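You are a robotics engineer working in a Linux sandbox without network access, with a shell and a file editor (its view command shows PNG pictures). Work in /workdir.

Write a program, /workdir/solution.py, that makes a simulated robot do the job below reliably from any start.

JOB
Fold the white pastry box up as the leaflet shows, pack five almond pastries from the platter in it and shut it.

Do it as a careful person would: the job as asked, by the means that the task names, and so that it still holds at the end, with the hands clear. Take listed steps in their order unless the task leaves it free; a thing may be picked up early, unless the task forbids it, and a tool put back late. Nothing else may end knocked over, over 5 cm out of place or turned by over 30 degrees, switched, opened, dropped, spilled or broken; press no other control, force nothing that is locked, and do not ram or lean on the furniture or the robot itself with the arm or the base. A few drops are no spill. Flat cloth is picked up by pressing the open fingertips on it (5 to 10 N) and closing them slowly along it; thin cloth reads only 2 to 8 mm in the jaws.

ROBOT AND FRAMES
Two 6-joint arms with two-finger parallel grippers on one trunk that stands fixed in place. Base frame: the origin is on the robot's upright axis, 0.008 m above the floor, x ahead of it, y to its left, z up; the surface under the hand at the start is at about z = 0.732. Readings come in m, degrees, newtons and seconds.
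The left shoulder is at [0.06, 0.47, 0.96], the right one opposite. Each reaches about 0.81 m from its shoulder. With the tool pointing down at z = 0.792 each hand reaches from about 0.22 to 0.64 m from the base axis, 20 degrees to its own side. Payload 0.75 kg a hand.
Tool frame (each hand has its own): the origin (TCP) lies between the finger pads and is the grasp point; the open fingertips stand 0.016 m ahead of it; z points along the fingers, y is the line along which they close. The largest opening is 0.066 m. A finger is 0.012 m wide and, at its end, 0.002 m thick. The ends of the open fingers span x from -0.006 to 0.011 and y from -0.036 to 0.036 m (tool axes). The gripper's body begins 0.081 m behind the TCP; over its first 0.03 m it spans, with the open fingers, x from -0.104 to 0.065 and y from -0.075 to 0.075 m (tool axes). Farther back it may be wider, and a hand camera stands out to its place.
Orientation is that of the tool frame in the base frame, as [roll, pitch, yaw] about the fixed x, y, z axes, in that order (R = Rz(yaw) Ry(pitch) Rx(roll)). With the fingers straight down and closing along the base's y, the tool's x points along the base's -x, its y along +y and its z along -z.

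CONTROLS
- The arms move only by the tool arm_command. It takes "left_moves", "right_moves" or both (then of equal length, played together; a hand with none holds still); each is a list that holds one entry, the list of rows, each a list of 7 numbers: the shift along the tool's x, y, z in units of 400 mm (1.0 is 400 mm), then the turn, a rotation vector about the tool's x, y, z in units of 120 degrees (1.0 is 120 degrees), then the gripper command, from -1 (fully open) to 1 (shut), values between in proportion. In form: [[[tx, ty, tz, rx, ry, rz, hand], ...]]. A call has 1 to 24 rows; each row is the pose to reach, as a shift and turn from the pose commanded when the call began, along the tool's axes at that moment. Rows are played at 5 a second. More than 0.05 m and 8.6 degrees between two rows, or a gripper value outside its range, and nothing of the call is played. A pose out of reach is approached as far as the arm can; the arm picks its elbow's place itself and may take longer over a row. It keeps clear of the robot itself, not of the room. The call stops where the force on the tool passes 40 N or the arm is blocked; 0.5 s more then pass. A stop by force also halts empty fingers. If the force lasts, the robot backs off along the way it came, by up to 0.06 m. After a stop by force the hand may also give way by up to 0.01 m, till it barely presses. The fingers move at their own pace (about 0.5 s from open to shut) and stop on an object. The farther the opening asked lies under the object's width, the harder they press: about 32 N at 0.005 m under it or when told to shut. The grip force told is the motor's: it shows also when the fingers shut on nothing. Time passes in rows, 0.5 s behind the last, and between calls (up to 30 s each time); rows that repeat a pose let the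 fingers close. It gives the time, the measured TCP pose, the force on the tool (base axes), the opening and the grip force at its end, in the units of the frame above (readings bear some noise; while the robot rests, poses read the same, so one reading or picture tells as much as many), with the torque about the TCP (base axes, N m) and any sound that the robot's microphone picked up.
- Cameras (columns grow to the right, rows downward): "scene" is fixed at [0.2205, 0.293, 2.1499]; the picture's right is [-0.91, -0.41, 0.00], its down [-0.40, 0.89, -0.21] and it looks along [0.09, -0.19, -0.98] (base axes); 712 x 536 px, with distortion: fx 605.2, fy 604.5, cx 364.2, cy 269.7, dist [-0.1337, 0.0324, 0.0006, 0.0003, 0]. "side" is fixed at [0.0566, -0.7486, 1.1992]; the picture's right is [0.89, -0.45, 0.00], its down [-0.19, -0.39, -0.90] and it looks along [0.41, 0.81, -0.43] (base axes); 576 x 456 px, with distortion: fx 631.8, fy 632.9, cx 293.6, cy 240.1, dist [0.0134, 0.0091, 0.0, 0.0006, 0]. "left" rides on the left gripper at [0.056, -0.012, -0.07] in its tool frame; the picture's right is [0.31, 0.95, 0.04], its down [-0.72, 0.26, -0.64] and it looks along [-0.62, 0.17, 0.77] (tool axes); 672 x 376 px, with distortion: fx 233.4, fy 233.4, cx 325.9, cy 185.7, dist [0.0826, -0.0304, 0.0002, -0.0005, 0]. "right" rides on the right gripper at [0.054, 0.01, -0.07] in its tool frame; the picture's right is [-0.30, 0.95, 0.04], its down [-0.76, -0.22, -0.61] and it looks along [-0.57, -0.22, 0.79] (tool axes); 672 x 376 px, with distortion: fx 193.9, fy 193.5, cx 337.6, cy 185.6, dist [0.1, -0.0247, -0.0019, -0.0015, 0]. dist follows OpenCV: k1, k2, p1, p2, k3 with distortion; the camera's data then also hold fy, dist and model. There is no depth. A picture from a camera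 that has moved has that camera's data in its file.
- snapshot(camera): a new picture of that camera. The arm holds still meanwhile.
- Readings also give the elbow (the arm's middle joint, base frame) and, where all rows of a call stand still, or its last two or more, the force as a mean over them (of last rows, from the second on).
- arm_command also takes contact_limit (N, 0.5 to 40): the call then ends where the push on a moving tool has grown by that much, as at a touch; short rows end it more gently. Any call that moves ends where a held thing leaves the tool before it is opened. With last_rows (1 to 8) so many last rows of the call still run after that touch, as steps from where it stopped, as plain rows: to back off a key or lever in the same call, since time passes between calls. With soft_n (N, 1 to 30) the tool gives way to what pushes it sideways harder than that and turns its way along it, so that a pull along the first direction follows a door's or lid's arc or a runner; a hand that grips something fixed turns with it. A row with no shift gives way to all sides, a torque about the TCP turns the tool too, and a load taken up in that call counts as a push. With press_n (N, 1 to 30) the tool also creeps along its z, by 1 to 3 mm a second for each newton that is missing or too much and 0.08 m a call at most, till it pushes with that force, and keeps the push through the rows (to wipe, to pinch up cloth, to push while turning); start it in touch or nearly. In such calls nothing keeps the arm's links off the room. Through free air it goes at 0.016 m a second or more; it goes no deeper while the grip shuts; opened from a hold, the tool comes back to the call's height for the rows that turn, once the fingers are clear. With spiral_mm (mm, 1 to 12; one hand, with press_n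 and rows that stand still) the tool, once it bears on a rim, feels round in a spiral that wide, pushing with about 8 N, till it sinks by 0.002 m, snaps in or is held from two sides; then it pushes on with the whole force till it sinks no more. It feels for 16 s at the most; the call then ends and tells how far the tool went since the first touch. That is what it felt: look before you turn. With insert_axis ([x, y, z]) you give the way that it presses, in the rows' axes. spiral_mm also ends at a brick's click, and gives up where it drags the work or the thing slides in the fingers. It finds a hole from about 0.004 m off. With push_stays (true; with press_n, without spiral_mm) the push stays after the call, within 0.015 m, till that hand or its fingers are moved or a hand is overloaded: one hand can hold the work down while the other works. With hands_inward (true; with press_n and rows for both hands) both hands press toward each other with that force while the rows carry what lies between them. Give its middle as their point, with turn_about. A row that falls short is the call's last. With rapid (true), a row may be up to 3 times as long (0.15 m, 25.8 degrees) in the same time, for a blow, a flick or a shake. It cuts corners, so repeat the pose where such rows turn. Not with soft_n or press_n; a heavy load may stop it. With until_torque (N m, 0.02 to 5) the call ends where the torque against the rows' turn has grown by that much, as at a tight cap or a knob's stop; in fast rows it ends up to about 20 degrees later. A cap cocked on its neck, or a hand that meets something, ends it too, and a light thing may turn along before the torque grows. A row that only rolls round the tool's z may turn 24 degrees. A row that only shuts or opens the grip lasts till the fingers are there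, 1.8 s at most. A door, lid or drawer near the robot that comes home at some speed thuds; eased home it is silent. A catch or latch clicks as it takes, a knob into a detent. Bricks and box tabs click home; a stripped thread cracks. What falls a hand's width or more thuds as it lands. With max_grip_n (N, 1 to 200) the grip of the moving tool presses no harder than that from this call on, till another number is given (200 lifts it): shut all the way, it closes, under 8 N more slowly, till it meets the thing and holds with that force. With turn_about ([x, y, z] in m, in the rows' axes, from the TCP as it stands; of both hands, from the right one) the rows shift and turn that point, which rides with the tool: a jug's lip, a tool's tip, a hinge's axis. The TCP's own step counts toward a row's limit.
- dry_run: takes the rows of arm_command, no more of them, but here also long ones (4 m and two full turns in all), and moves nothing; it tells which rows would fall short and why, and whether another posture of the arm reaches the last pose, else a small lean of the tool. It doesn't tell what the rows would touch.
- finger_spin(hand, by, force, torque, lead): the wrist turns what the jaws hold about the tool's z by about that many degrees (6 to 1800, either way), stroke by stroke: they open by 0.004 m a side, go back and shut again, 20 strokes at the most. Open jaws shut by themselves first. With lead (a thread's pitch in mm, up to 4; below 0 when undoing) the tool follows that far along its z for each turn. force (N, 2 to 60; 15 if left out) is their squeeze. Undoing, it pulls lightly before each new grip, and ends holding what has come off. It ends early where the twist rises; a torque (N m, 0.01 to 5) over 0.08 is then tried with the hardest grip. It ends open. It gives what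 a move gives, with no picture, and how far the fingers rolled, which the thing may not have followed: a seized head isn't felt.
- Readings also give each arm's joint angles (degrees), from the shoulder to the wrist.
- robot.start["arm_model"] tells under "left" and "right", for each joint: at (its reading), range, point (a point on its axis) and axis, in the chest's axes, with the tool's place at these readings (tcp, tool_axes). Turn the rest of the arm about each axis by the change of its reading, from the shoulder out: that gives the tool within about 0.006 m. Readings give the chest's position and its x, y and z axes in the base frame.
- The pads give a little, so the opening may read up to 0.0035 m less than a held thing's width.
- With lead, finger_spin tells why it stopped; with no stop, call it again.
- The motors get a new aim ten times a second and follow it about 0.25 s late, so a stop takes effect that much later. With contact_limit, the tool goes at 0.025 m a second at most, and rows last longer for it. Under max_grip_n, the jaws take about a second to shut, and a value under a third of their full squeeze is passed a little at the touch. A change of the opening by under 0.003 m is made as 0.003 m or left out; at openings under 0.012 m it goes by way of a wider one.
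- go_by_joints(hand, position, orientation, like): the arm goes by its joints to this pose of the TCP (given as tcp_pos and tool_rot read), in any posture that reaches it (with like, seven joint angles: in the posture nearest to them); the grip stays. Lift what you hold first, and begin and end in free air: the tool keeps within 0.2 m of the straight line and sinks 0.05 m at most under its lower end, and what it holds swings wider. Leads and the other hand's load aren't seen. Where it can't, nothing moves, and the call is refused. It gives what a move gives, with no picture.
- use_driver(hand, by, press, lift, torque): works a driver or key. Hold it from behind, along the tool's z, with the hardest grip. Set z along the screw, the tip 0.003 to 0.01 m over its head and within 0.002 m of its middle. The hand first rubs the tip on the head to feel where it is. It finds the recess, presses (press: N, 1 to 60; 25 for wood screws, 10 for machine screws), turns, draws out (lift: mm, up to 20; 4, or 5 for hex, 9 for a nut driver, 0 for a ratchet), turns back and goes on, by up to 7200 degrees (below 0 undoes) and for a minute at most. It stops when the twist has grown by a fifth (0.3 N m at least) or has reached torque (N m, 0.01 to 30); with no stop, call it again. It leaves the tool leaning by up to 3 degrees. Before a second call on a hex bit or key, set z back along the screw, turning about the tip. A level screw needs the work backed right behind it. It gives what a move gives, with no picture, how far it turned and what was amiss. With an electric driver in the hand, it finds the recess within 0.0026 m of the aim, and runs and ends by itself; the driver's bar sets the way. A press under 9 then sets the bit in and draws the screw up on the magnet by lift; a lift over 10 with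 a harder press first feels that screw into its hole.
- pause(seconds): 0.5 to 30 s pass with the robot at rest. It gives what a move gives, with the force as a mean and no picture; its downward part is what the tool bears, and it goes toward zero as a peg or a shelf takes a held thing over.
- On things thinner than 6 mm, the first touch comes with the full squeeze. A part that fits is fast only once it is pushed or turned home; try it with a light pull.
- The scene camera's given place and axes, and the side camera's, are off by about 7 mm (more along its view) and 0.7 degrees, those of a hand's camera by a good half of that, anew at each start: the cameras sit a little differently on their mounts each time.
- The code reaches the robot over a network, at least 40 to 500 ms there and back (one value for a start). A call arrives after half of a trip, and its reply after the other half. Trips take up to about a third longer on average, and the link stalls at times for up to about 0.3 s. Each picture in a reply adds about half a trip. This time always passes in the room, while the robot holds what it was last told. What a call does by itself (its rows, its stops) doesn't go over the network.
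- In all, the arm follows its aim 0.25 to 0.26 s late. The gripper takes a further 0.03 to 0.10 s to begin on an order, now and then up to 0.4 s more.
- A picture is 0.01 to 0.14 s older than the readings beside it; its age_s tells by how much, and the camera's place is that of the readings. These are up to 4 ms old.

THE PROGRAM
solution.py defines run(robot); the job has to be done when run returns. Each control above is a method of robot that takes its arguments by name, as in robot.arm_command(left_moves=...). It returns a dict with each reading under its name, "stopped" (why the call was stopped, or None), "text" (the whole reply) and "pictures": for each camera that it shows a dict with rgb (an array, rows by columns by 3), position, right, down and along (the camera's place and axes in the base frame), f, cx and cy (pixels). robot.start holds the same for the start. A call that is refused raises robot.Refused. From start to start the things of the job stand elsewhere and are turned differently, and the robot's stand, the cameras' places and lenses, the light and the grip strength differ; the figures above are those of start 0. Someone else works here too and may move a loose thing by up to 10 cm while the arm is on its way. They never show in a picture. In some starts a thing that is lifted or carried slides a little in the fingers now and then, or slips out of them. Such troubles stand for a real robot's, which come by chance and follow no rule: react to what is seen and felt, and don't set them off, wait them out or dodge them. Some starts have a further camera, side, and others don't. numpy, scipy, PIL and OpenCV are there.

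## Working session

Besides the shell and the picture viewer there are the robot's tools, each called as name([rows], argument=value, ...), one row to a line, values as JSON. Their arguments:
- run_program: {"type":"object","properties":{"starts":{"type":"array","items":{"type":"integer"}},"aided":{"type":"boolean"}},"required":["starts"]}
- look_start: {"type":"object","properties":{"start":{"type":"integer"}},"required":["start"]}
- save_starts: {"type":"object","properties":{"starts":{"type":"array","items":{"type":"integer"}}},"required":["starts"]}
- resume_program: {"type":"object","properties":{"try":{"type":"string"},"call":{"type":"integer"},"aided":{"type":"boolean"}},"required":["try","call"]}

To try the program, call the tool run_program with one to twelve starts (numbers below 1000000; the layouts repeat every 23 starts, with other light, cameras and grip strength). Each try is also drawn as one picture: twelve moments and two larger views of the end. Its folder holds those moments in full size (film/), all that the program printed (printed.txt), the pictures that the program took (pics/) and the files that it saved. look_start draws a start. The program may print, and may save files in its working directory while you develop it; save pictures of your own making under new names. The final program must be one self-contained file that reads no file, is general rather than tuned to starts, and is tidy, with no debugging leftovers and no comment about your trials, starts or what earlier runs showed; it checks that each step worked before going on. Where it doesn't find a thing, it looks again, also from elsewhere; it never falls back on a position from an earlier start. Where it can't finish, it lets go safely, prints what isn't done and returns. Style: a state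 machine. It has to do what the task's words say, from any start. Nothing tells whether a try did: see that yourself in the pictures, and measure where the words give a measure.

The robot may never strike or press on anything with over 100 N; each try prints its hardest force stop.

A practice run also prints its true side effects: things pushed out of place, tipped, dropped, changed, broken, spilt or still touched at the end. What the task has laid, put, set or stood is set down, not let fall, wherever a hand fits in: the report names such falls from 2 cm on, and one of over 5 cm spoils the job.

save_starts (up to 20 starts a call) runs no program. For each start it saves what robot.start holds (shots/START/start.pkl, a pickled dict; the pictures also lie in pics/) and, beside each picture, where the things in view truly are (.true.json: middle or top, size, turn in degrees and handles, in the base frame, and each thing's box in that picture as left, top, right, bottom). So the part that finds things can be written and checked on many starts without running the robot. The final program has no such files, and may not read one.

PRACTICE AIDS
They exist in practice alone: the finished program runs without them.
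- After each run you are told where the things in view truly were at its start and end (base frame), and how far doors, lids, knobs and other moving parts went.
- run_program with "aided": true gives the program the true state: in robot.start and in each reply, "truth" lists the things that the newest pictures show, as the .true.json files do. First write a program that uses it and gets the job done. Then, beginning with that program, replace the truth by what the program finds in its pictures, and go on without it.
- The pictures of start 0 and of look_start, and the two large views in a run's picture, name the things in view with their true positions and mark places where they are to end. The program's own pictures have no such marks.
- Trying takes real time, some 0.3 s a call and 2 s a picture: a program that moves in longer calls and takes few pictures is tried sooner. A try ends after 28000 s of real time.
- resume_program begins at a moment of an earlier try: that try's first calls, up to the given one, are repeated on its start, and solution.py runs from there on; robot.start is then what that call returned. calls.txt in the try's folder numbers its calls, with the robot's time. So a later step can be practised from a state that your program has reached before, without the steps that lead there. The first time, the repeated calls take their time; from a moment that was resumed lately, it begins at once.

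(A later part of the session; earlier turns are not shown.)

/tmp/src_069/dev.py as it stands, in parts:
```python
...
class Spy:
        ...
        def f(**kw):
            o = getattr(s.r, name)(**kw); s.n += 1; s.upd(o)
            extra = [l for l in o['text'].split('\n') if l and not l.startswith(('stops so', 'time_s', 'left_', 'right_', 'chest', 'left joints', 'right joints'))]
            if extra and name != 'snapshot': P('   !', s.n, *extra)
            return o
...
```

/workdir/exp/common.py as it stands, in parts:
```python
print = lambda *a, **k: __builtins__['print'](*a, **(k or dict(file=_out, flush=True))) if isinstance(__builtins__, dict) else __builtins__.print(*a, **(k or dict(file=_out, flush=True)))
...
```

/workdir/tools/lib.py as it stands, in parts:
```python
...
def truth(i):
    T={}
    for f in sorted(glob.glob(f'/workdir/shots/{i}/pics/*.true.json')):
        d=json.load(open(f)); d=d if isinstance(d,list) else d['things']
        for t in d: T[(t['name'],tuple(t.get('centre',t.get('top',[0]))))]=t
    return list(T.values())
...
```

```bash
cd /workdir && cat src/watch.py src/see.py
```

```text
class Watcher(Mover):
    """Finds the things, calibrates the arms and the cameras on the flat blank, and keeps track of the box."""

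    ARM_SPREAD = vec(1.5, 0.6, 0.6, 3, 3, 3, 0.4, 0.4, 0.4, 4, 4, 8)

    def __init__(self, robot):
        super().__init__(robot)
        self.scene_mount, self.palettes, self.platter, self.leaflet = np.eye(4), {}, None, []
        self.origin, self.windows = None, {}
        self.lenses = {camera: View(robot.start["pictures"][camera]) for camera in ("scene", *HANDS)}

    def look(self, camera):
        view = View(self.robot.snapshot(camera=camera)["pictures"][camera])
        if camera in HANDS:
            arm = self.arms[HANDS.index(camera)]
            view.posture = arm.chain.inverse(view.pose @ inv(arm.told_mount), arm.q)
            view.pose = arm.chain.forward(view.posture + arm.offset) @ arm.mount
        else:
            view.pose = view.pose @ self.scene_mount
        view.palette, view.backdrop = self.palettes.get(camera), self.backdrop
        if view.palette is None:
            chart = around(view, self.box, 0.08, 0.005) if self.box else Map(
                view, shift(0, 0, self.table), (0.25, -0.35), (0.62, 0.55), 0.005)
            view.palette = Palette(chart.rgb)
        return view

    def sighting(self, arm, target, heading, slope, distance, roll, lift=0.3):
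        """Joint angles that show the target in the part of the hand's picture that the fingers leave free."""
        sight = tool_axes(arm.mount[:3, 2] - lift * arm.mount[:3, 1], vec(0, 1, 0))
        R = turn(UP, heading) @ turn((0, 1, 0), slope - 90) @ DOWN @ turn(UP, roll)
        return arm.angles(frame(R, target - distance * R[:, 2]) @ inv(frame(sight, arm.mount[:3, 3])))

    def find_blank(self):
        """Look over the table for the flat blank and what stands round it; gives the view."""
        self.park(*self.arms)
        view = self.look("scene")
        rough = search_box(view, Box(shift(0.42, 0.15, self.table)), 0.25, range(-48, 49, 4))
        x, _, fitting, plain = align(lambda x: Box(rough.pose @ motion([0, 0, *x])), [view], vec(3, 10, 10, 10), (6, 3, 2))
        if fitting < max(150, 0.7 * plain):
            raise Trouble("the flat box is not to be seen")
        self.box, self.palettes["scene"] = Box(rough.pose @ motion([0, 0, *x])), view.palette
        self.survey(view)
        return view

    def survey(self, view):
        self.origin, self.table = self.box.pose, self.box.pose[2, 3] - HALF
        self.leaflet = find_leaflet(view, self.box)
        self.locate_platter(view)
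        self.backdrop = Backdrop(view, self.box, self.things)

    def locate_platter(self, view):
        platter = find_platter(view, self.table)
        if platter is None:
            raise Trouble("the platter is not to be seen")
        self.platter = pose, half = platter
        self.things[:] = self.leaflet + [block(pose, (*-half, -0.006), (*half, 0.024))]

    def sight_blank(self, view, box, radii):
        """The blank's pose in the camera's frame and the weights of that measurement, or None."""
        guess = inv(view.pose) @ box.pose
        x, information, fitting, plain = align(lambda x: Box(view.pose @ motion(x) @ guess), [view],
                                               vec(4, 4, 4, 20, 20, 20), radii)
        if fitting < max(50, 0.75 * plain):
            return None
        covariance = np.linalg.inv(information + 1e-4 * np.eye(6)) + np.diag(vec(0.05, 0.05, 0.05, 0.3, 0.3, 0.3) ** 2)
        return motion(x) @ guess, np.linalg.cholesky(np.linalg.inv(covariance)).T

    def survey_postures(self, arm, count):
        """Postures, as unlike each other as can be, from which the hand's camera sees the blank."""
        random, options = np.random.default_rng(0), []
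        for _ in range(3000):
            target = apply(self.box.pose, random.uniform((-0.08, -0.14, 0), (0.08, 0.12, 0)))
            q = self.sighting(arm, target, *random.uniform((-180, 40, 0.22, -50), (180, 80, 0.36, 50)))
            if arm.margin(q) > 12 and len(options) < 120:
                T, balls = arm.chain.forward(q), arm.balls(q, OPEN)
                if T[2, 2] < -0.6 and T[2, 3] > self.table + 0.09 and clearance(balls, self.BODY + self.things) > 0.045:
                    options.append((T[2, 3], q))
        if len(options) < count:
            raise Trouble(f"the {arm.name} hand can't get a view of the box")
        postures, scale = np.array([q for _, q in sorted(options, key=lambda option: -option[0])]), vec(2, 2, 1.5, 1.5, 1.5, 0.6)
        chosen = [postures[0]]
        while len(chosen) < count:
            chosen.append(postures[np.linalg.norm((postures[:, None] - chosen) * scale, axis=2).min(1).argmax()])
        for k in range(1, count):
            chosen[k:] = sorted(chosen[k:], key=lambda q: np.abs(q - chosen[k - 1]).max())
        return chosen

    def adjust(self, sights, x):
        """Fit the joints' offsets, the cameras' mounts and the blank's pose to all sights; gives the misfit of each."""
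        def misfit(x):
            blank, parts = self.origin @ motion([0, 0, *x[24:]]), dict(zip(self.arms, x[:24].reshape(2, 2, 6)))
            out = []
            for arm, view, seen, weights in sights:
                camera = arm.chain.forward(view.posture + parts[arm][0]) @ arm.told_mount @ motion(parts[arm][1])
                out.append(weights @ amounts(inv(camera) @ blank @ inv(seen)))
            return np.concatenate(out)

        for _ in range(2):
            x[:] = refit(misfit, x, np.r_[self.ARM_SPREAD, self.ARM_SPREAD, 2, 25, 25, 25], 30, 2)[0]
        for arm, (offset, mount) in zip(self.arms, x[:24].reshape(2, 2, 6)):
            arm.offset, arm.mount = offset, arm.told_mount @ motion(mount)
        self.box = Box(self.origin @ motion([0, 0, *x[24:]]))
        return np.abs(misfit(x)).reshape(-1, 6).max(1)

    def calibrate(self):
        """Look at the blank from many postures, to learn where the fingers and the cameras truly are."""
        scene, sights = self.find_blank(), []
        before, x = self.box, np.zeros(28)
        for arm in self.arms:
            for q in self.survey_postures(arm, 12):
                self.travel(arm, q)
                self.take(self.robot.pause(seconds=0.5))
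                view = self.look(arm.name)
                rough = sum(sight[0] is arm for sight in sights) < 4
                seen = None if rough else self.sight_blank(view, self.box, (8, 5, 3, 2))
                seen = seen or self.sight_blank(view, search_box(view, self.box, 0.07, range(-9, 10, 3)), (20, 12, 8, 5, 3, 2))
                if seen:
                    sights.append((arm, view, *seen))
                    misfits = self.adjust(sights, x)
                self.note('sight %s' % (seen and misfits.round(1)[-3:]))
            self.park(arm)
        for arm in self.arms:
            good = [sight[1] for k, sight in enumerate(sights) if sight[0] is arm and misfits[k] < 5]
            if len(good) < 7:
                raise Trouble(f"the {arm.name} hand's views of the box don't agree")
            self.palettes[arm.name] = Palette(np.vstack([around(view, self.box, 0.08, 0.01).rgb for view in good]))
            lit = self.palettes[arm.name].bright(np.max([view.rgb for view in good], 0)) > 0.5
            self.windows[arm.name] = cv2.blur(np.pad(lit[3:-3, 3:-3], 3).astype(np.float32), (15, 15))
        self.scene_mount = self.scene_mount @ self.scene_error(scene, before)
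        calibrated = self.box.pose
        view = self.find_blank()
        if np.abs(amounts(inv(calibrated) @ self.box.pose)[2:5]).max() > 1.5:
            raise Trouble("the box was moved while it was being looked at")
        self.box = Box(calibrated)
        self.survey(view)

    def scene_error(self, view, box):
        """The least change of the scene camera's pose that puts the blank, seen as `box`, where the arms found it."""
        seen = self.sight_blank(view, box, (3, 2, 2))
        if seen is None:
            raise Trouble("the flat box is not to be seen")

        def misfit(x):
            error = amounts(inv(view.pose @ motion(x)) @ self.box.pose @ inv(seen[0]))
            return np.r_[5 * seen[1] @ error, x / (0.7, 0.7, 0.7, 7, 7, 14)]

        return motion(optimize.least_squares(misfit, np.zeros(6)).x)

    def lookout(self, arm):
        """Bring the hand to where its camera sees the box from the side and leaves the scene camera's view free."""
        points, lens, eye = self.box.rim()[::5], self.lenses[arm.name], self.lenses["scene"].pose[:3, 3]
        middle, beside, blocks = points.mean(0), self.aside(arm), self.box.blocks() + self.doubts()
        facing = yaw_of(self.box.pose) + (-15 if arm is self.left else 75)

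        def worth(q):
            if arm.margin(q) < 10 or q[2] > 142 or arm.is_barred([q]):
                return -9.0
            lens.pose, balls = arm.chain.forward(q + arm.offset) @ arm.mount, arm.balls(q, arm.gap)
            shown = sample(self.windows[arm.name], lens.pixels(points)) * ~hidden(points, lens.pose[:3, 3], beside)
            best = middle - 0.3 * vec(cos(45) * cos(facing), cos(45) * sin(facing), -sin(45))
            return (1.5 * shown.mean() - hidden(points, eye, balls + (0, 0, 0, 0.01)).mean()
                    - 1.5 * np.linalg.norm(lens.pose[:3, 3] - best) - np.abs(q - arm.q).max() / 3000)

        options = [self.sighting(arm, middle, facing + swing, *rest) for swing, *rest in itertools.product(
            range(-45, 46, 15), (38, 48, 58), (0.3, 0.37), (-160, -50, -20, 0, 20, 50, 160), (0.15, 0.45))]
        for q in sorted(options, key=worth, reverse=True):
            if self.ease(arm, [q], arm.gap, blocks, True, beside) == 1:
                if worth(q) > worth(arm.q) + 0.08:
                    self.travel(arm, q)
                return

    def see(self, *arms):
        """Look at the box from above and with these hands, and bring its model up to date."""
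        for arm in arms:
            self.lookout(arm)
        self.play(*(Path(arm).to(arm.tips, OPEN, rows=2).to(rows=2) for arm in arms), max_grip_n=200)
        self.track([self.look(camera) for camera in ["scene"] + [arm.name for arm in arms]])

    def watch(self):
        self.see(*self.arms)
        return True

    def search(self):
        """Look for the box farther afield, at first with the arms out of the way."""
        self.let_go(*self.arms)
        self.park(*self.arms)
        view = self.look("scene")
        boxes = [search_box(view, box, 0.3, range(-60, 61, 4)) for box in self.guesses()]
        evidence = Evidence(view, boxes)
        self.box = max(boxes, key=lambda box: evidence.score(box.frames()))
        return self.watch()

    def track(self, views):
        """Fit the box to the views, of which the first is from above."""
        boxes = [box if box.tipped else search_box(views[0], box, 0.14, range(-30, 31, 3)) for box in self.guesses()]
        boxes += [guess for guess, box in zip(self.guesses(), boxes) if np.linalg.norm((guess.pose - box.pose)[:, 3]) > 0.012]
        evidence = [Evidence(view, boxes) for view in views]
        box = Tracker(evidence, boxes[0]).solve(boxes)
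        self.misfit = evidence[0].misfit(box)
        if evidence[0].misfit(box) > 0.08:
            raise Trouble("the box doesn't look as it should")
        self.box, self.seen = box, dict(box.angles)

    def approach(self, task, alone=True):
        """Bring the hand to its task, and make sure that the box has stayed where it was."""
        path = super().approach(task, alone)
        if not (task.partner or self.engaged(self.other(task.arm))):
            self.confirm()
        return path

    def confirm(self):
        """A view from above that shows the box still in its place."""
        view = self.look("scene")
        found = search_box(view, self.box, 0.12, range(-18, 19, 3))
        evidence = Evidence(view, [self.box, found])
        if evidence.score(found.frames()) > evidence.score(self.box.frames()) + 1200:
            raise Trouble("the box has been moved")
        return view


def hidden(points, eye, balls):
    """Which points the balls hide from the eye."""
    rays, centres = points - eye, balls[:, :3] - eye
    nearest = rays[:, None] * np.clip(rays @ centres.T / (rays ** 2).sum(1)[:, None], 0, 1)[..., None]
    return (np.linalg.norm(nearest - centres, axis=2) < balls[:, 3]).any(1)


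def around(view, box, margin, cell):
    """A map of the table under and round the box."""
    pose = frame(tool_axes(UP, np.cross(UP, box.pose[:3, 0])), box.pose[:3, 3])
    rim = apply(inv(pose), box.rim())[:, :2]
    return Map(view, pose, rim.min(0) - margin, rim.max(0) + margin, cell)


def search_box(view, box, reach, yaws):
    """The box shifted and turned on the table to where it covers the most card and the least wood."""
    chart, options = around(view, box, reach + 0.05, 0.005), []
    evidence = np.dstack([chart.card * chart.plain * ramp(chart.bright, 0.3, 0.6) - chart.wood, chart.wood])
    for yaw in yaws:
        turned = Box(about(box.pose[:3, 3], UP, yaw) @ box.pose, box.angles)
        labels = chart.draw(turned.drawing(view.pose[:3, 3]))
        whole, walls = (labels > 0).astype(np.float32), (labels > 1).astype(np.float32)
        score, move = chart.match(evidence, np.dstack([whole - cv2.blur(whole, (9, 9)), -0.25 * walls]), reach)
        options.append((score, move @ turned.pose))
    return Box(max(options, key=lambda option: option[0])[1], box.angles)


def edge_marks(box, eye, along=0.0):
    return np.vstack([apply(T, PANELS[name].marks + along * PANELS[name].ways) for name, T in box.faces(eye).items()])


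def outline(view, box):
    """Which edge marks lie on the box's outline in this view, their pixels, their outward normals, and whether wood lies round them."""
    eye, chart = view.pose[:3, 3], around(view, box, 0.08, 0.002)
    image, marks, ahead = chart.draw(box.drawing(eye)), edge_marks(box, eye), edge_marks(box, eye, 1e-4)
    labels = np.concatenate([[k] * len(panel.marks) for k, panel in enumerate(PANELS.values(), 1)])

    def across(a, b):
        return (b - a)[:, ::-1] * (1, -1) / (np.linalg.norm(b - a, axis=1, keepdims=True) + 1e-12)

    cells, pixels = chart.cells(marks), view.pixels(marks)
    normals = across(cells, chart.cells(ahead))
    seen = {k: sample(image, cells + k * normals, cv2.INTER_NEAREST) for k in (-4, -2, 2, 4)}
    side = sum(s * ((seen[2 * s] == 0) & (seen[4 * s] == 0) & (seen[-2 * s] == labels)) for s in (-1, 1))
    keep = np.flatnonzero((side != 0) & view.inside(pixels))
    clear = sample(cv2.erode(chart.plain.astype(np.uint8), np.ones((21, 21))), cells[keep], cv2.INTER_NEAREST) > 0
    return keep, pixels[keep], -(side[:, None] * across(pixels, view.pixels(ahead)))[keep], clear


def find_edges(view, box, radius):
    """Seek the card's edge within `radius` pixels of the outline: marks, pixels found, normals, and marks in plain view."""
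    keep, pixels, normals, clear = outline(view, box)
    steps = np.arange(-radius - 3, radius + 3.01, 0.25)
    rgb = view.colours(pixels[:, None] + normals[:, None] * steps[:, None])
    white, bright = view.palette.white(rgb), view.palette.bright(rgb)
    wood = (view.palette.grey(rgb) < 0.45) & (bright > 0.22)
    drop, steps = (white[:, 8:-16] - white[:, 16:-8]) * wood[:, 24:], steps[12:-12]
    peak = drop.max(1, keepdims=True)
    weights = np.maximum(drop - 0.6 * peak, 0) * (np.abs(steps - steps[drop.argmax(1), None]) < 2)
    offsets, found = weights @ steps / (weights.sum(1) + 1e-9), peak[:, 0] > 0.15
    plain = wood[:, len(steps) // 2 + 24] | clear & (bright[:, len(steps) // 2:][:, :25].min(1) > 0.5)
    return keep[found], (pixels + normals * offsets[:, None])[found], normals[found], plain.sum()


def refit(misfit, x, spread, wide, narrow):
    """One least-squares step, x being about 0 within `spread`, that ever more plays down misfits over `narrow`."""
    errors, step = misfit(x), 0 * x
    J = np.column_stack([(misfit(x + 0.01 * e) - errors) / 0.01 for e in np.eye(len(x))])
    for scale in np.geomspace(wide, narrow, 10):
        weighted, prior = J.T / (1 + ((errors + J @ step) / scale) ** 2), (scale / 2 / spread) ** 2
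        step = -np.linalg.solve(weighted @ J + np.diag(prior), weighted @ errors + prior * x)
    return x + step, weighted @ J


def align(model, views, spread, radii):
    """Fit the box `model(x)` to the views, x being about 0 within `spread`.

    Gives x, its information matrix, and how many marks fit and are in plain view.
    """
    x = np.zeros(len(spread))
    for radius in radii:
        edges = [find_edges(view, model(x), radius) for view in views]

        def misfit(x):
            box = model(x)
            return np.concatenate([((view.pixels(edge_marks(box, view.pose[:3, 3])[keep]) - found) * normals).sum(1)
                                   for view, (keep, found, normals, _) in zip(views, edges)])

        x, information = refit(misfit, x, spread / 3, radius, max(0.6, radius / 6))
    return x, information, (np.abs(misfit(x)) < 1).sum(), sum(edge[3] for edge in edges)


def beyond(x, y, half, corner=0.0):
    """How far points lie outside a rectangle with rounded corners."""
    a, b = np.abs(x) - half[0] + corner, np.abs(y) - half[1] + corner
    return np.hypot(np.maximum(a, 0), np.maximum(b, 0)) + np.minimum(np.maximum(a, b), 0) - corner


def outside(pose, half, points):
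    """How far points lie outside a rectangle in the xy plane of `pose`."""
    return beyond(*apply(inv(pose), points).T[:2], half)


def contrast(half, corner, inner, outer, part=1.0):
    """A stencil: the mean of a band inside a rectangle's edge less a part of that of a band outside it."""
    def weights(x, y):
        d = beyond(x, y, half, corner)
        inside, outside = ramp(-d, 0, 0.002) * (d > -inner), ramp(d, 0, 0.002) * ramp(outer - d, 0, 0.002)
        return inside / inside.sum() - part * outside / outside.sum()
    return weights


def find_platter(view, table):
    """The platter's frame and half size, or None."""
    chart = Map(view, shift(0, 0, table + 0.006), (0.15, -0.6), (0.85, 0.3), 0.003)
    foreign, options = np.maximum(1 - ramp(chart.tan, 0.2, 0.8), ramp(view.palette.foreign(chart.rgb), 0.1, 0.25)), []
    foreign -= ndimage.grey_opening(chart.card * ramp(chart.bright, 0.6, 0.8), 5) / 2
    for half in np.outer(np.linspace(0.91, 1.12, 8), (0.165, 0.073)):
        options.append((*chart.find(foreign, contrast(half, 0, 0.015, 0.012), 0.21, range(0, 180, 2)), half))
    score, pose, half = max(options, key=lambda option: option[0])
    return (pose, half) if score > 0.3 else None


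def find_leaflet(view, box):
    """The leaflet, which stands leaning back, as a list of one block or none."""
    chart = Map(view, shift(0, 0, box.pose[2, 3]), (0.3, -0.45), (0.85, 0.9), 0.003)
    taken = ndimage.binary_dilation(chart.draw(box.drawing(view.pose[:3, 3])), iterations=2)
    parts, count = ndimage.label(ndimage.binary_opening((chart.card > 0.6) & (chart.bright > 0.6) & ~taken, iterations=2))
    sizes = np.bincount(parts.ravel(), minlength=2)[1:]
    if sizes.max() < 500:
        return []
    sheet = ndimage.binary_fill_holes(parts == 1 + sizes.argmax())
    edge, options = chart.points[sheet & ~ndimage.binary_erosion(sheet)], []
    for yaw in range(-50, 51):
        P = edge @ turn(UP, yaw)
        options.append((P[P[:, 0] < P[:, 0].min() + 0.008], yaw))
    foot, yaw = max(options, key=lambda option: len(option[0]))
    pose = frame(turn(UP, yaw)) @ shift(foot[:, 0].min(), 0, foot[0, 2]) @ frame(turn((0, 1, 0), 25))
    return [block(pose, (0, foot[:, 1].min() - 0.005, 0), (0.3, foot[:, 1].max() + 0.005, 0.3))]


class Backdrop:
    """The table's top. Where bare wood lies behind the box, whatever is white must be the box."""

    def __init__(self, view, blank, things):
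        self.chart, self.things = Map(view, shift(0, 0, blank.pose[2, 3]), (0.1, -0.7), (1.0, 1.0), 0.004), things
        shade = self.chart.rgb / view.palette.wood
        parts, _ = ndimage.label(ndimage.binary_opening((np.ptp(shade, axis=-1) < 0.16 * shade[..., 0]) & (shade[..., 0] > 0.6), iterations=3))
        sizes = np.bincount(parts.ravel(), minlength=2)[1:]
        wood = np.argwhere(np.isin(parts, 1 + np.flatnonzero(sizes >= 0.08 * sizes.max())))[:, ::-1]
        hull = cv2.convexHull(np.vstack([wood, self.chart.cells(blank.rim())]).astype(np.int32))
        self.top = cv2.fillConvexPoly(np.zeros(parts.shape, np.uint8), hull, 1)

    def bears(self, points):
        """Which of these (x, y) lie on the table."""
        return sample(self.top, (points - self.chart.low) / self.chart.cell) > 0

    def __call__(self, chart):
        plain = self.bears(chart.onto(self.chart.pose))
        for undo, low, high in self.things:
            axes = [0, 1, 2] if undo[2, 2] > 0.99 else [1, 2, 0]
            at = chart.onto(inv(undo) @ frame(np.eye(3)[:, axes]))
            plain &= ((at < low[axes[:2]] - 0.004) | (at > high[axes[:2]] + 0.004)).any(-1)
        return plain
```

```bash
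cd /workdir && cat src/room.py
```

```text
def block(pose, low, high):
    return inv(pose), np.asarray(low, float), np.asarray(high, float)


def specks(points):
    """Points as balls of no size."""
    return np.pad(points, ((0, 0), (0, 1)))


def clearance(balls, blocks):
    """Least distance between balls (x, y, z, radius) and blocks."""
    least = 1.0
    for undo, low, high in blocks:
        P = apply(undo, balls[:, :3])
        out = np.maximum(low - P, P - high)
        least = min(least, (np.linalg.norm(np.maximum(out, 0), axis=1) + np.minimum(out.max(1), 0) - balls[:, 3]).min())
    return least


def grasp(flip, lean):
    """The tool's pose in the frame of a step: turned over or not, and leaning about the closing line."""
    return (shift(0, 0, -0.0049 * abs(sin(lean))) @ frame(turn((0, 1, 0), lean) @ turn(UP, 180 * flip))
            @ shift(-0.0033, 0, 0))


def spaced(frames, density=1):
    """Frames along the way through the given ones, not far apart and not needlessly close."""
    def apart(A, B):
        return density * max(np.linalg.norm(B[:3, 3] - A[:3, 3]) / 0.04, np.linalg.norm(rotvec(A[:3, :3].T @ B[:3, :3])) / 14)

    out = [frames[0]]
    for B in frames[1:]:
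        A, count = out[-1], int(apart(out[-1], B))
        if apart(A, B) > 0.45 or B is frames[-1]:
            out += [blend(A, B, t) for t in np.arange(1, count + 1) / (count + 1)] + [B]
    return out


class Task:
    """The frames that a hand is to go through, led by one that lies `above` the first (a height or a vector).

    The tool may lean by up to `lean`, or by the angles listed there. The hand keeps off the box if that is `solid`.
    Meanwhile the other hand stands at the end of the task `partner`.
    """

    def __init__(self, arm, frames, gap, lean=0, above=0.06, solid=True, partner=None):
        self.arm, self.gap, self.solid, self.partner = arm, gap, solid, partner
        leans = sorted(range(-lean, lean + 1, 10) if np.isscalar(lean) else lean, key=abs)
        self.grasps = [(abs(lean) / 150, grasp(flip, lean)) for lean in leans for flip in (0, 1)]
        self.frames = [shift(above * UP if np.isscalar(above) else above) @ frames[0], *frames]
        self.samples = spaced(self.frames)

    def as_held(self):
        """The task, with the tool held as it is now."""
        self.grasps = [(0, self.arm.grasp)]
        return self


class Cramped(Trouble):
    """The box has to stand elsewhere for this step; the arguments tell how to drag it there."""


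class Stuck(Trouble):
    """There is no place for the box where this step can be done."""


class Mover(Rig):
    """Brings the hands to their work without touching anything on the way."""

    PARK = vec(-65, -10, 100, 0, 90, 0)
    BODY = [block(np.eye(4), (-0.3, -0.63, 0.775), (0.187, 0.63, 0.836))] + [
        block(shift(0.06, y, 0.83), (-0.1, -0.1, 0), (0.135, 0.1, 0.06)) for y in (-0.47, 0.47)]

    def __init__(self, robot):
        super().__init__(robot)
        self.box, self.backdrop, self.table, self.things, self.drags = None, None, 0.74, [], 0
        self.seen, self.random = dict.fromkeys(PANELS, 0.0), np.random.default_rng(0)

    def other(self, arm):
        return self.right if arm is self.left else self.left

    def guesses(self):
        """The box as it is expected, as it was last seen, and as the fold in hand may have left it."""
        resting = frame(tool_axes(UP, self.box.pose[:3, 1]), (*self.box.pose[:2, 3], self.table + HALF))
        boxes = [self.box if self.box.tipped and self.right.gap < 0.015 else Box(resting, self.box.angles)]
        others = [AJAR] if self.box.angles["back"] > 80 else [SPRUNG, LOCKED] if self.seen["rim"] > 20 > self.seen["back"] else []
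        for angles in [self.seen, *others]:
            if all(max(abs(box.angles[name] - angles[name]) for name in angles) > 20 for box in boxes):
                boxes.append(boxes[0].bent(angles))
        return boxes

    def doubts(self):
        """Blocks where the box's panels may be, other than expected."""
        return [block for box in self.guesses()[1:] for block in box.blocks()]

    def ease(self, arm, postures, gap, blocks, fingers=False, beside=None):
        """How comfortable a run of postures is: 1 with ample room, below 0 if it can't be done.

        The fingers count against the blocks and the table only if `fingers` is set; `beside` is the other arm.
        """
        postures = np.array(postures)
        if np.abs(np.diff(postures, axis=0)).max(initial=0) > 70:
            return -9.0
        margin = min(arm.margin(q) for q in postures) / 10
        if margin < 0:
            return margin - 2
        balls = arm.balls(postures, gap)
        body, balls = balls[:, 0 if fingers else 6:].reshape(-1, 4), balls.reshape(-1, 4)
        room = min(clearance(balls, self.BODY + self.things), (body[:, 2] - body[:, 3]).min() - self.table + 0.01,
                   clearance(body, blocks) + 0.01)
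        if clearance(balls, self.BODY) < 0.045:
            room = min(room, clearance(arm.balls(postures - arm.offset, gap).reshape(-1, 4), self.BODY) - 0.004)
        if beside is not None:
            apart = np.linalg.norm(balls[:, None, :3] - beside[:, :3], axis=2) - balls[:, 3:] - beside[:, 3]
            room = min(room, apart.min() + 0.005)
        return min(1.0, margin, room / 0.015)

    def choose(self, task, move=np.eye(4), beside=None, least=-99.0):
        """The best way to hold the tool through a task, the box being moved by `move`: (worth, ease, grasp)."""
        arm, best = task.arm, (-99.0, -99.0, None)
        blocks = Box(move @ self.box.pose, self.box.angles).blocks() if task.solid else []
        if task.partner and beside is None:
            other, G = task.partner.arm, self.choose(task.partner, move)[2]
            if G is None:
                return best
            beside = other.balls(other.angles(move @ task.partner.frames[-1] @ G), task.partner.gap)
        for cost, G in task.grasps:
            if best[0] > 1 - cost:
                break
            postures = list(itertools.takewhile(lambda q: q is not None and arm.margin(q) / 10 > least,
                                                (arm.angles(move @ F @ G) for F in task.samples)))
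            if len(postures) == len(task.samples) and not arm.is_barred(postures):
                ease = self.ease(arm, postures, task.gap, blocks, beside=beside)
                worth = ease - cost - abs(postures[0][5] - arm.q[5]) / 4000
                best = max(best, (worth, ease, G), key=lambda option: option[0])
        return best

    def aside(self, arm):
        other = self.other(arm)
        return other.balls(other.q, other.gap)

    def travel(self, arm, goal):
        """Go to these joint angles, by a detour if the straight way is not free."""
        beside, gap = self.aside(arm), max(arm.gap, arm.aim_gap)
        ends = np.vstack(arm.balls([arm.q, goal], gap))
        blocks = self.box.blocks() + [block for block in self.doubts() if clearance(ends, [block]) > 0.005] if self.box else []

        def raised(q, up, back):
            T = arm.chain.forward(q + arm.offset)
            inward = unit((arm.chain.shoulder - T[:3, 3]) * (1, 1, 0))
            return arm.angles(shift(up * UP + back * inward) @ T)

        def ease(stops):
            if any(q is None for q in stops):
                return -9.0
            way = [q for a, b in zip(stops, stops[1:]) for q in np.linspace(a, b, int(np.abs(b - a).max() / 1.5) + 3)]
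            return self.ease(arm, way or stops, gap, blocks, True, beside)

        enough, ways = min(0.9, ease([arm.q]), ease([goal])) - 0.05, []
        for rise in [None] + [(up, back) for up in (0.05, 0.11, 0.18) for back in (0, 0.06)]:
            middle = [raised(q, *rise) for q in (arm.q, goal)] if rise else []
            for stops in [middle[:1], middle[1:], middle][:1 + len(middle)]:
                ways.append((ease([arm.q, *stops, goal]), stops))
                if ways[-1][0] >= enough:
                    break
            if ways[-1][0] >= enough:
                break
        worth, stops = max(ways, key=lambda way: way[0])
        if worth < min(0, enough):
            raise Trouble(f"the {arm.name} arm has no free way")
        for q in stops + [goal]:
            self.jump(arm, q)

    def park(self, *arms):
        for arm in arms:
            if np.abs(arm.q - self.PARK).max() > 8:
                self.travel(arm, self.PARK)

    def best_place(self, tasks, moving, place, low, high):
        """Search the poses `place(*x)` for one near x = 0 where these tasks are easy: the ease, and the poses that lead there.

        `moving(poses)` is the task that takes the box along.
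        """
        here, rim = self.box.pose, apply(inv(self.box.pose), self.box.rim())
        low_points = [apply(inv(here), F[:3, 3]) for task in tasks for F in task.samples if F[2, 3] < self.table + 0.05]
        feet = np.vstack([0.9 * PANELS["floor"].outline, *low_points])

        def spare(pose):
            return clearance(specks(apply(pose, rim)), self.BODY + self.things)

        def way_to(pose):
            ends = [(*T[:2, 3], yaw_of(T)) for T in (here, pose)]
            stops = [*itertools.product(*zip(*ends)), *self.random.normal(np.mean(ends, 0), (0.04, 0.04, 15), (12, 3))]
            detours = [[frame(turn(UP, yaw - yaw_of(T)) @ T[:3, :3], (x, y, T[2, 3])) for T in (here, pose)] for x, y, yaw in stops]
            for way in [[pose]] + [[*detour, pose] for detour in detours]:
                if all(spare(F) > enough - 0.002 for F in spaced([here, *way], 3)) and self.choose(moving(way), least=0)[1] > 0:
                    return way

        enough, best = min(0.01, spare(here) - 0.001), (-9.0, -9.0, [], 0 * vec(*low))
        for count, scale, unless in ((500, None, 1), (2000, None, -1), (80, 0.15, 1), (60, 0.07, 1), (40, 0.03, 1)):
            xs = self.random.uniform(low, high, (count * (best[0] < unless), len(low)))
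            if scale:
                xs = best[3] + self.random.normal(0, scale, xs.shape) * (vec(*high) - low)
            for x in sorted(np.clip(xs, low, high), key=np.linalg.norm):
                cost, ease, pose = np.linalg.norm(x) / 400, 0.8, place(*x)
                if ease - cost < best[0] or not self.backdrop.bears(apply(pose, feet)[:, :2]).all() or spare(pose) < enough:
                    continue
                least = max(-0.7, best[0] + cost)
                for task in tasks:
                    if ease > least:
                        ease = min(ease, self.choose(task, pose @ inv(here), least=least)[1])
                worth = ease - cost - 2 * max(0, 0.3 - ease)
                way = ease > least and worth > best[0] and way_to(pose)
                if way:
                    best = worth, ease, way, x
        return best[1:3]

    def handles(self):
        """How the left hand might move the box: pinching a side wall or pressing on the floor."""
        box = self.box
        for name in box.standing_sides:
            along = apply(inv(box.crease(name)) @ box.pose, (0, 0.045 if box.angles["back"] < 15 else -0.04, 0))[0]
            yield box.bent({name: 90}).astride(name, 0.032, along), name
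        for u in (0, -0.05, 0.05):
            yield straddle(box.pose, (0.02, HALF), 0, 0.06, u), None

    def make_room(self, *tasks):
        """Make sure that the box stands where the hands can do these tasks."""
        def place(x, y, yaw):
            return shift(x / 1000, y / 1000, 0) @ self.box.pose @ frame(turn(UP, yaw / 4))

        def moving(poses):
            frames = [pose @ inv(self.box.pose) @ hold for pose in (self.box.pose, *poses)]
            return Task(self.left, frames, *((0.03, 20, 0.05) if side else (0.06, 30, 0.07)), False)

        now, options = min(self.choose(task)[1] for task in tasks), []
        for hold, side in self.handles() if now < (0.3 if self.drags < 2 else -0.1) else ():
            if self.choose(moving([]))[1] > 0.05 and all(worth < 0.45 for worth, _ in options):
                least, most = 4 * bool(side) * (vec(-25, 42) - yaw_of(self.box.pose))
                ease, way = self.best_place(tasks, moving, place, (-130, -280, least), (130, 200, most))
                if ease > max(-0.1, now + 0.4 * (now > -0.05)):
                    options.append((ease + 0.15 * bool(side), Cramped(moving(way), side, way[-1])))
        if options:
            raise max(options, key=lambda option: option[0])[1]
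        if now < -0.1:
            raise Stuck("there is no room for the hands")

    def approach(self, task, alone=True):
        """Bring the hand to the first frame of the task, held so that it can go through all of them."""
        arm, other = task.arm, self.other(task.arm)
        if alone:
            self.make_room(task)
        if not (task.partner or self.engaged(other)) and self.choose(task, beside=self.aside(arm) + (0, 0, 0, 0.04))[0] < self.choose(task)[0]:
            self.park(other)
        _, ease, G = self.choose(task, beside=self.aside(arm))
        if ease < -0.3:
            raise Trouble(f"the {arm.name} hand has no room")
        self.travel(arm, arm.angles(shift(0.004 * UP) @ task.frames[0] @ G))
        arm.grasp = G
        arm.aim = arm.tips
        return Path(arm).to(task.frames[0], task.gap).to().to()

    def withdraw(self, arm, gap=None, by=0.06):
        """Let go, take the load off and draw the fingers back."""
        back = unit(UP - arm.pose[:3, 2])
        path = Path(arm).to(gap=gap, push=0, rows=2).to()
        self.play(path.to(shift(0.008 * back) @ arm.aim, rows=2).to(shift(by * back) @ arm.aim, step=0.02))

    def engaged(self, arm):
        """Whether the fingers are at the box or down at the table."""
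        fingers = arm.balls(arm.q, arm.gap)[:6]
        return arm.pose[2, 3] < self.table + 0.045 or bool(self.box) and clearance(fingers, self.box.blocks()) < 0.008

    def let_go(self, *arms):
        """Open the hands a little and draw them back from whatever they are at."""
        for arm in arms:
            for by in (0.07, 0.04, 0.02):
                try:
                    if self.engaged(arm):
                        self.play(Path(arm).to(arm.tips, min(OPEN, arm.gap + 0.016), push=0, rows=3), max_grip_n=200)
                        self.withdraw(arm, by=by)
                except Trouble:
                    continue
```

```bash
cd /workdir && cat tools/lib.py | head -40; python3 - <<'E'
import sys; sys.path.insert(0,'tools')
from lib import *
for i in list(range(23))+[42,43,65,66,88,89]:
    T=truth(i)
    try:
        items = T if isinstance(T,list) else list(T.values())
        b=[t for t in items if t['name'].strip().endswith('box')][0]
        p=[t for t in items if 'platter' in t['name']]
        l=[t for t in items if 'leaflet' in t['name']]
        print(i,[round(v,3) for v in b['centre'][:2]],b['yaw'],'| platter',[( [round(v,3) for v in q['centre'][:2]],q['yaw']) for q in p],'| leaflet',[([round(v,2) for v in q['centre'][:2]]) for q in l])
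    except Exception as e: print(i,e, type(T))
E
```

```text
import pickle,sys,os
for f in ['base','kin','view','arm','box','room','see','track','crust','watch','fold','pack','job']: exec(open(f'/workdir/src/{f}.py').read())
np.set_printoptions(precision=4, suppress=True, linewidth=160)
def start(i): return pickle.load(open(f'/workdir/shots/{i}/start.pkl','rb'))
def chains(s): return {h:Chain(s['arm_model'][h],frame(np.array(s['chest axes']).T,s['chest position'])) for h in HANDS}
def readT(o,h): return frame(Rotation.from_euler('xyz', o[h + '_tool_rot'], degrees=True).as_matrix(), o[h + '_tcp_pos']) @ shift(0, 0, TIP)
def readq(o,h): return np.array(o[h+'_joint angles'])[Chain.USED]
import json,glob
def truth(i):
    T={}
    for f in sorted(glob.glob(f'/workdir/shots/{i}/pics/*.true.json')):
        d=json.load(open(f)); d=d if isinstance(d,list) else d['things']
        for t in d: T[(t['name'],tuple(t.get('centre',t.get('top',[0]))))]=t
    return list(T.values())
BOXES=pickle.load(open('/workdir/tools/boxes.pkl','rb'))
0 [0.383, 0.141] 4.0 | platter [([0.496, -0.267], 110.0)] | leaflet []
1 [0.389, 0.234] 9.0 | platter [] | leaflet []
2 [0.411, 0.2] 0.0 | platter [([0.49, -0.202], 145.0)] | leaflet []
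3 [0.468, 0.231] 21.0 | platter [([0.467, -0.145], 84.0)] | leaflet []
4 [0.452, 0.27] 10.0 | platter [] | leaflet []
5 [0.445, 0.221] -2.0 | platter [([0.445, -0.207], 4.0)] | leaflet []
6 [0.418, 0.187] 16.0 | platter [] | leaflet []
7 [0.444, 0.232] 12.0 | platter [] | leaflet []
8 [0.39, 0.177] 17.0 | platter [([0.459, -0.155], 86.0)] | leaflet []
9 [0.339, 0.092] 8.0 | platter [] | leaflet []
10 [0.438, 0.107] 5.0 | platter [([0.477, -0.264], -106.0)] | leaflet []
11 [0.401, 0.173] 5.0 | platter [([0.516, -0.138], -52.0)] | leaflet []
12 [0.369, 0.103] 9.0 | platter [([0.463, -0.215], 109.0)] | leaflet []
13 [0.453, 0.077] -7.0 | platter [([0.351, -0.282], -118.0)] | leaflet []
14 [0.35, 0.287] -15.0 | platter [([0.437, -0.078], -60.0)] | leaflet []
15 [0.456, 0.142] -11.0 | platter [([0.444, -0.201], -78.0)] | leaflet []
16 [0.352, 0.102] 18.0 | platter [([0.477, -0.267], -81.0)] | leaflet []
17 [0.444, 0.079] 10.0 | platter [([0.426, -0.294], -92.0)] | leaflet []
18 [0.409, 0.113] -14.0 | platter [([0.422, -0.322], 143.0)] | leaflet []
19 [0.445, 0.16] 14.0 | platter [([0.426, -0.263], 166.0)] | leaflet []
20 [0.322, 0.291] -157.0 | platter [] | leaflet []
21 [0.403, 0.124] -11.0 | platter [([0.409, -0.231], -104.0)] | leaflet []
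22 [0.423, 0.257] 0.0 | platter [] | leaflet []
42 [0.445, 0.16] 14.0 | platter [([0.426, -0.263], 166.0)] | leaflet []
43 [0.322, 0.291] -157.0 | platter [] | leaflet []
65 [0.445, 0.16] 14.0 | platter [([0.426, -0.263], 166.0)] | leaflet []
66 [0.322, 0.291] -157.0 | platter [([0.555, -0.198], 106.0)] | leaflet []
88 [0.445, 0.16] 14.0 | platter [([0.426, -0.263], 166.0)] | leaflet []
89 [0.322, 0.291] -157.0 | platter [] | leaflet []
```

```bash
cd /workdir && ls shots/20/pics shots/43/pics && python3 - <<'E'
import cv2,numpy as np
a=cv2.imread('/workdir/shots/20/pics/000_scene.png'); b=cv2.imread('/workdir/shots/19/pics/000_scene.png')
print(a.shape,b.shape)
h=max(a.shape[0],b.shape[0]); f=lambda x: cv2.copyMakeBorder(x,0,h-x.shape[0],0,0,0)
cv2.imwrite('/tmp/m.png',np.hstack([f(a),f(b)]))
E
```

```text
shots/20/pics:
000_left.json
000_left.png
000_left.true.json
000_right.json
000_right.png
000_right.true.json
000_scene.json
000_scene.png
000_scene.true.json
000_side.json
000_side.png
000_side.true.json

shots/43/pics:
000_left.json
000_left.png
000_left.true.json
000_right.json
000_right.png
000_right.true.json
000_scene.json
000_scene.png
000_scene.true.json
000_side.json
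000_side.png
000_side.true.json
(536, 712, 3) (536, 712, 3)
```

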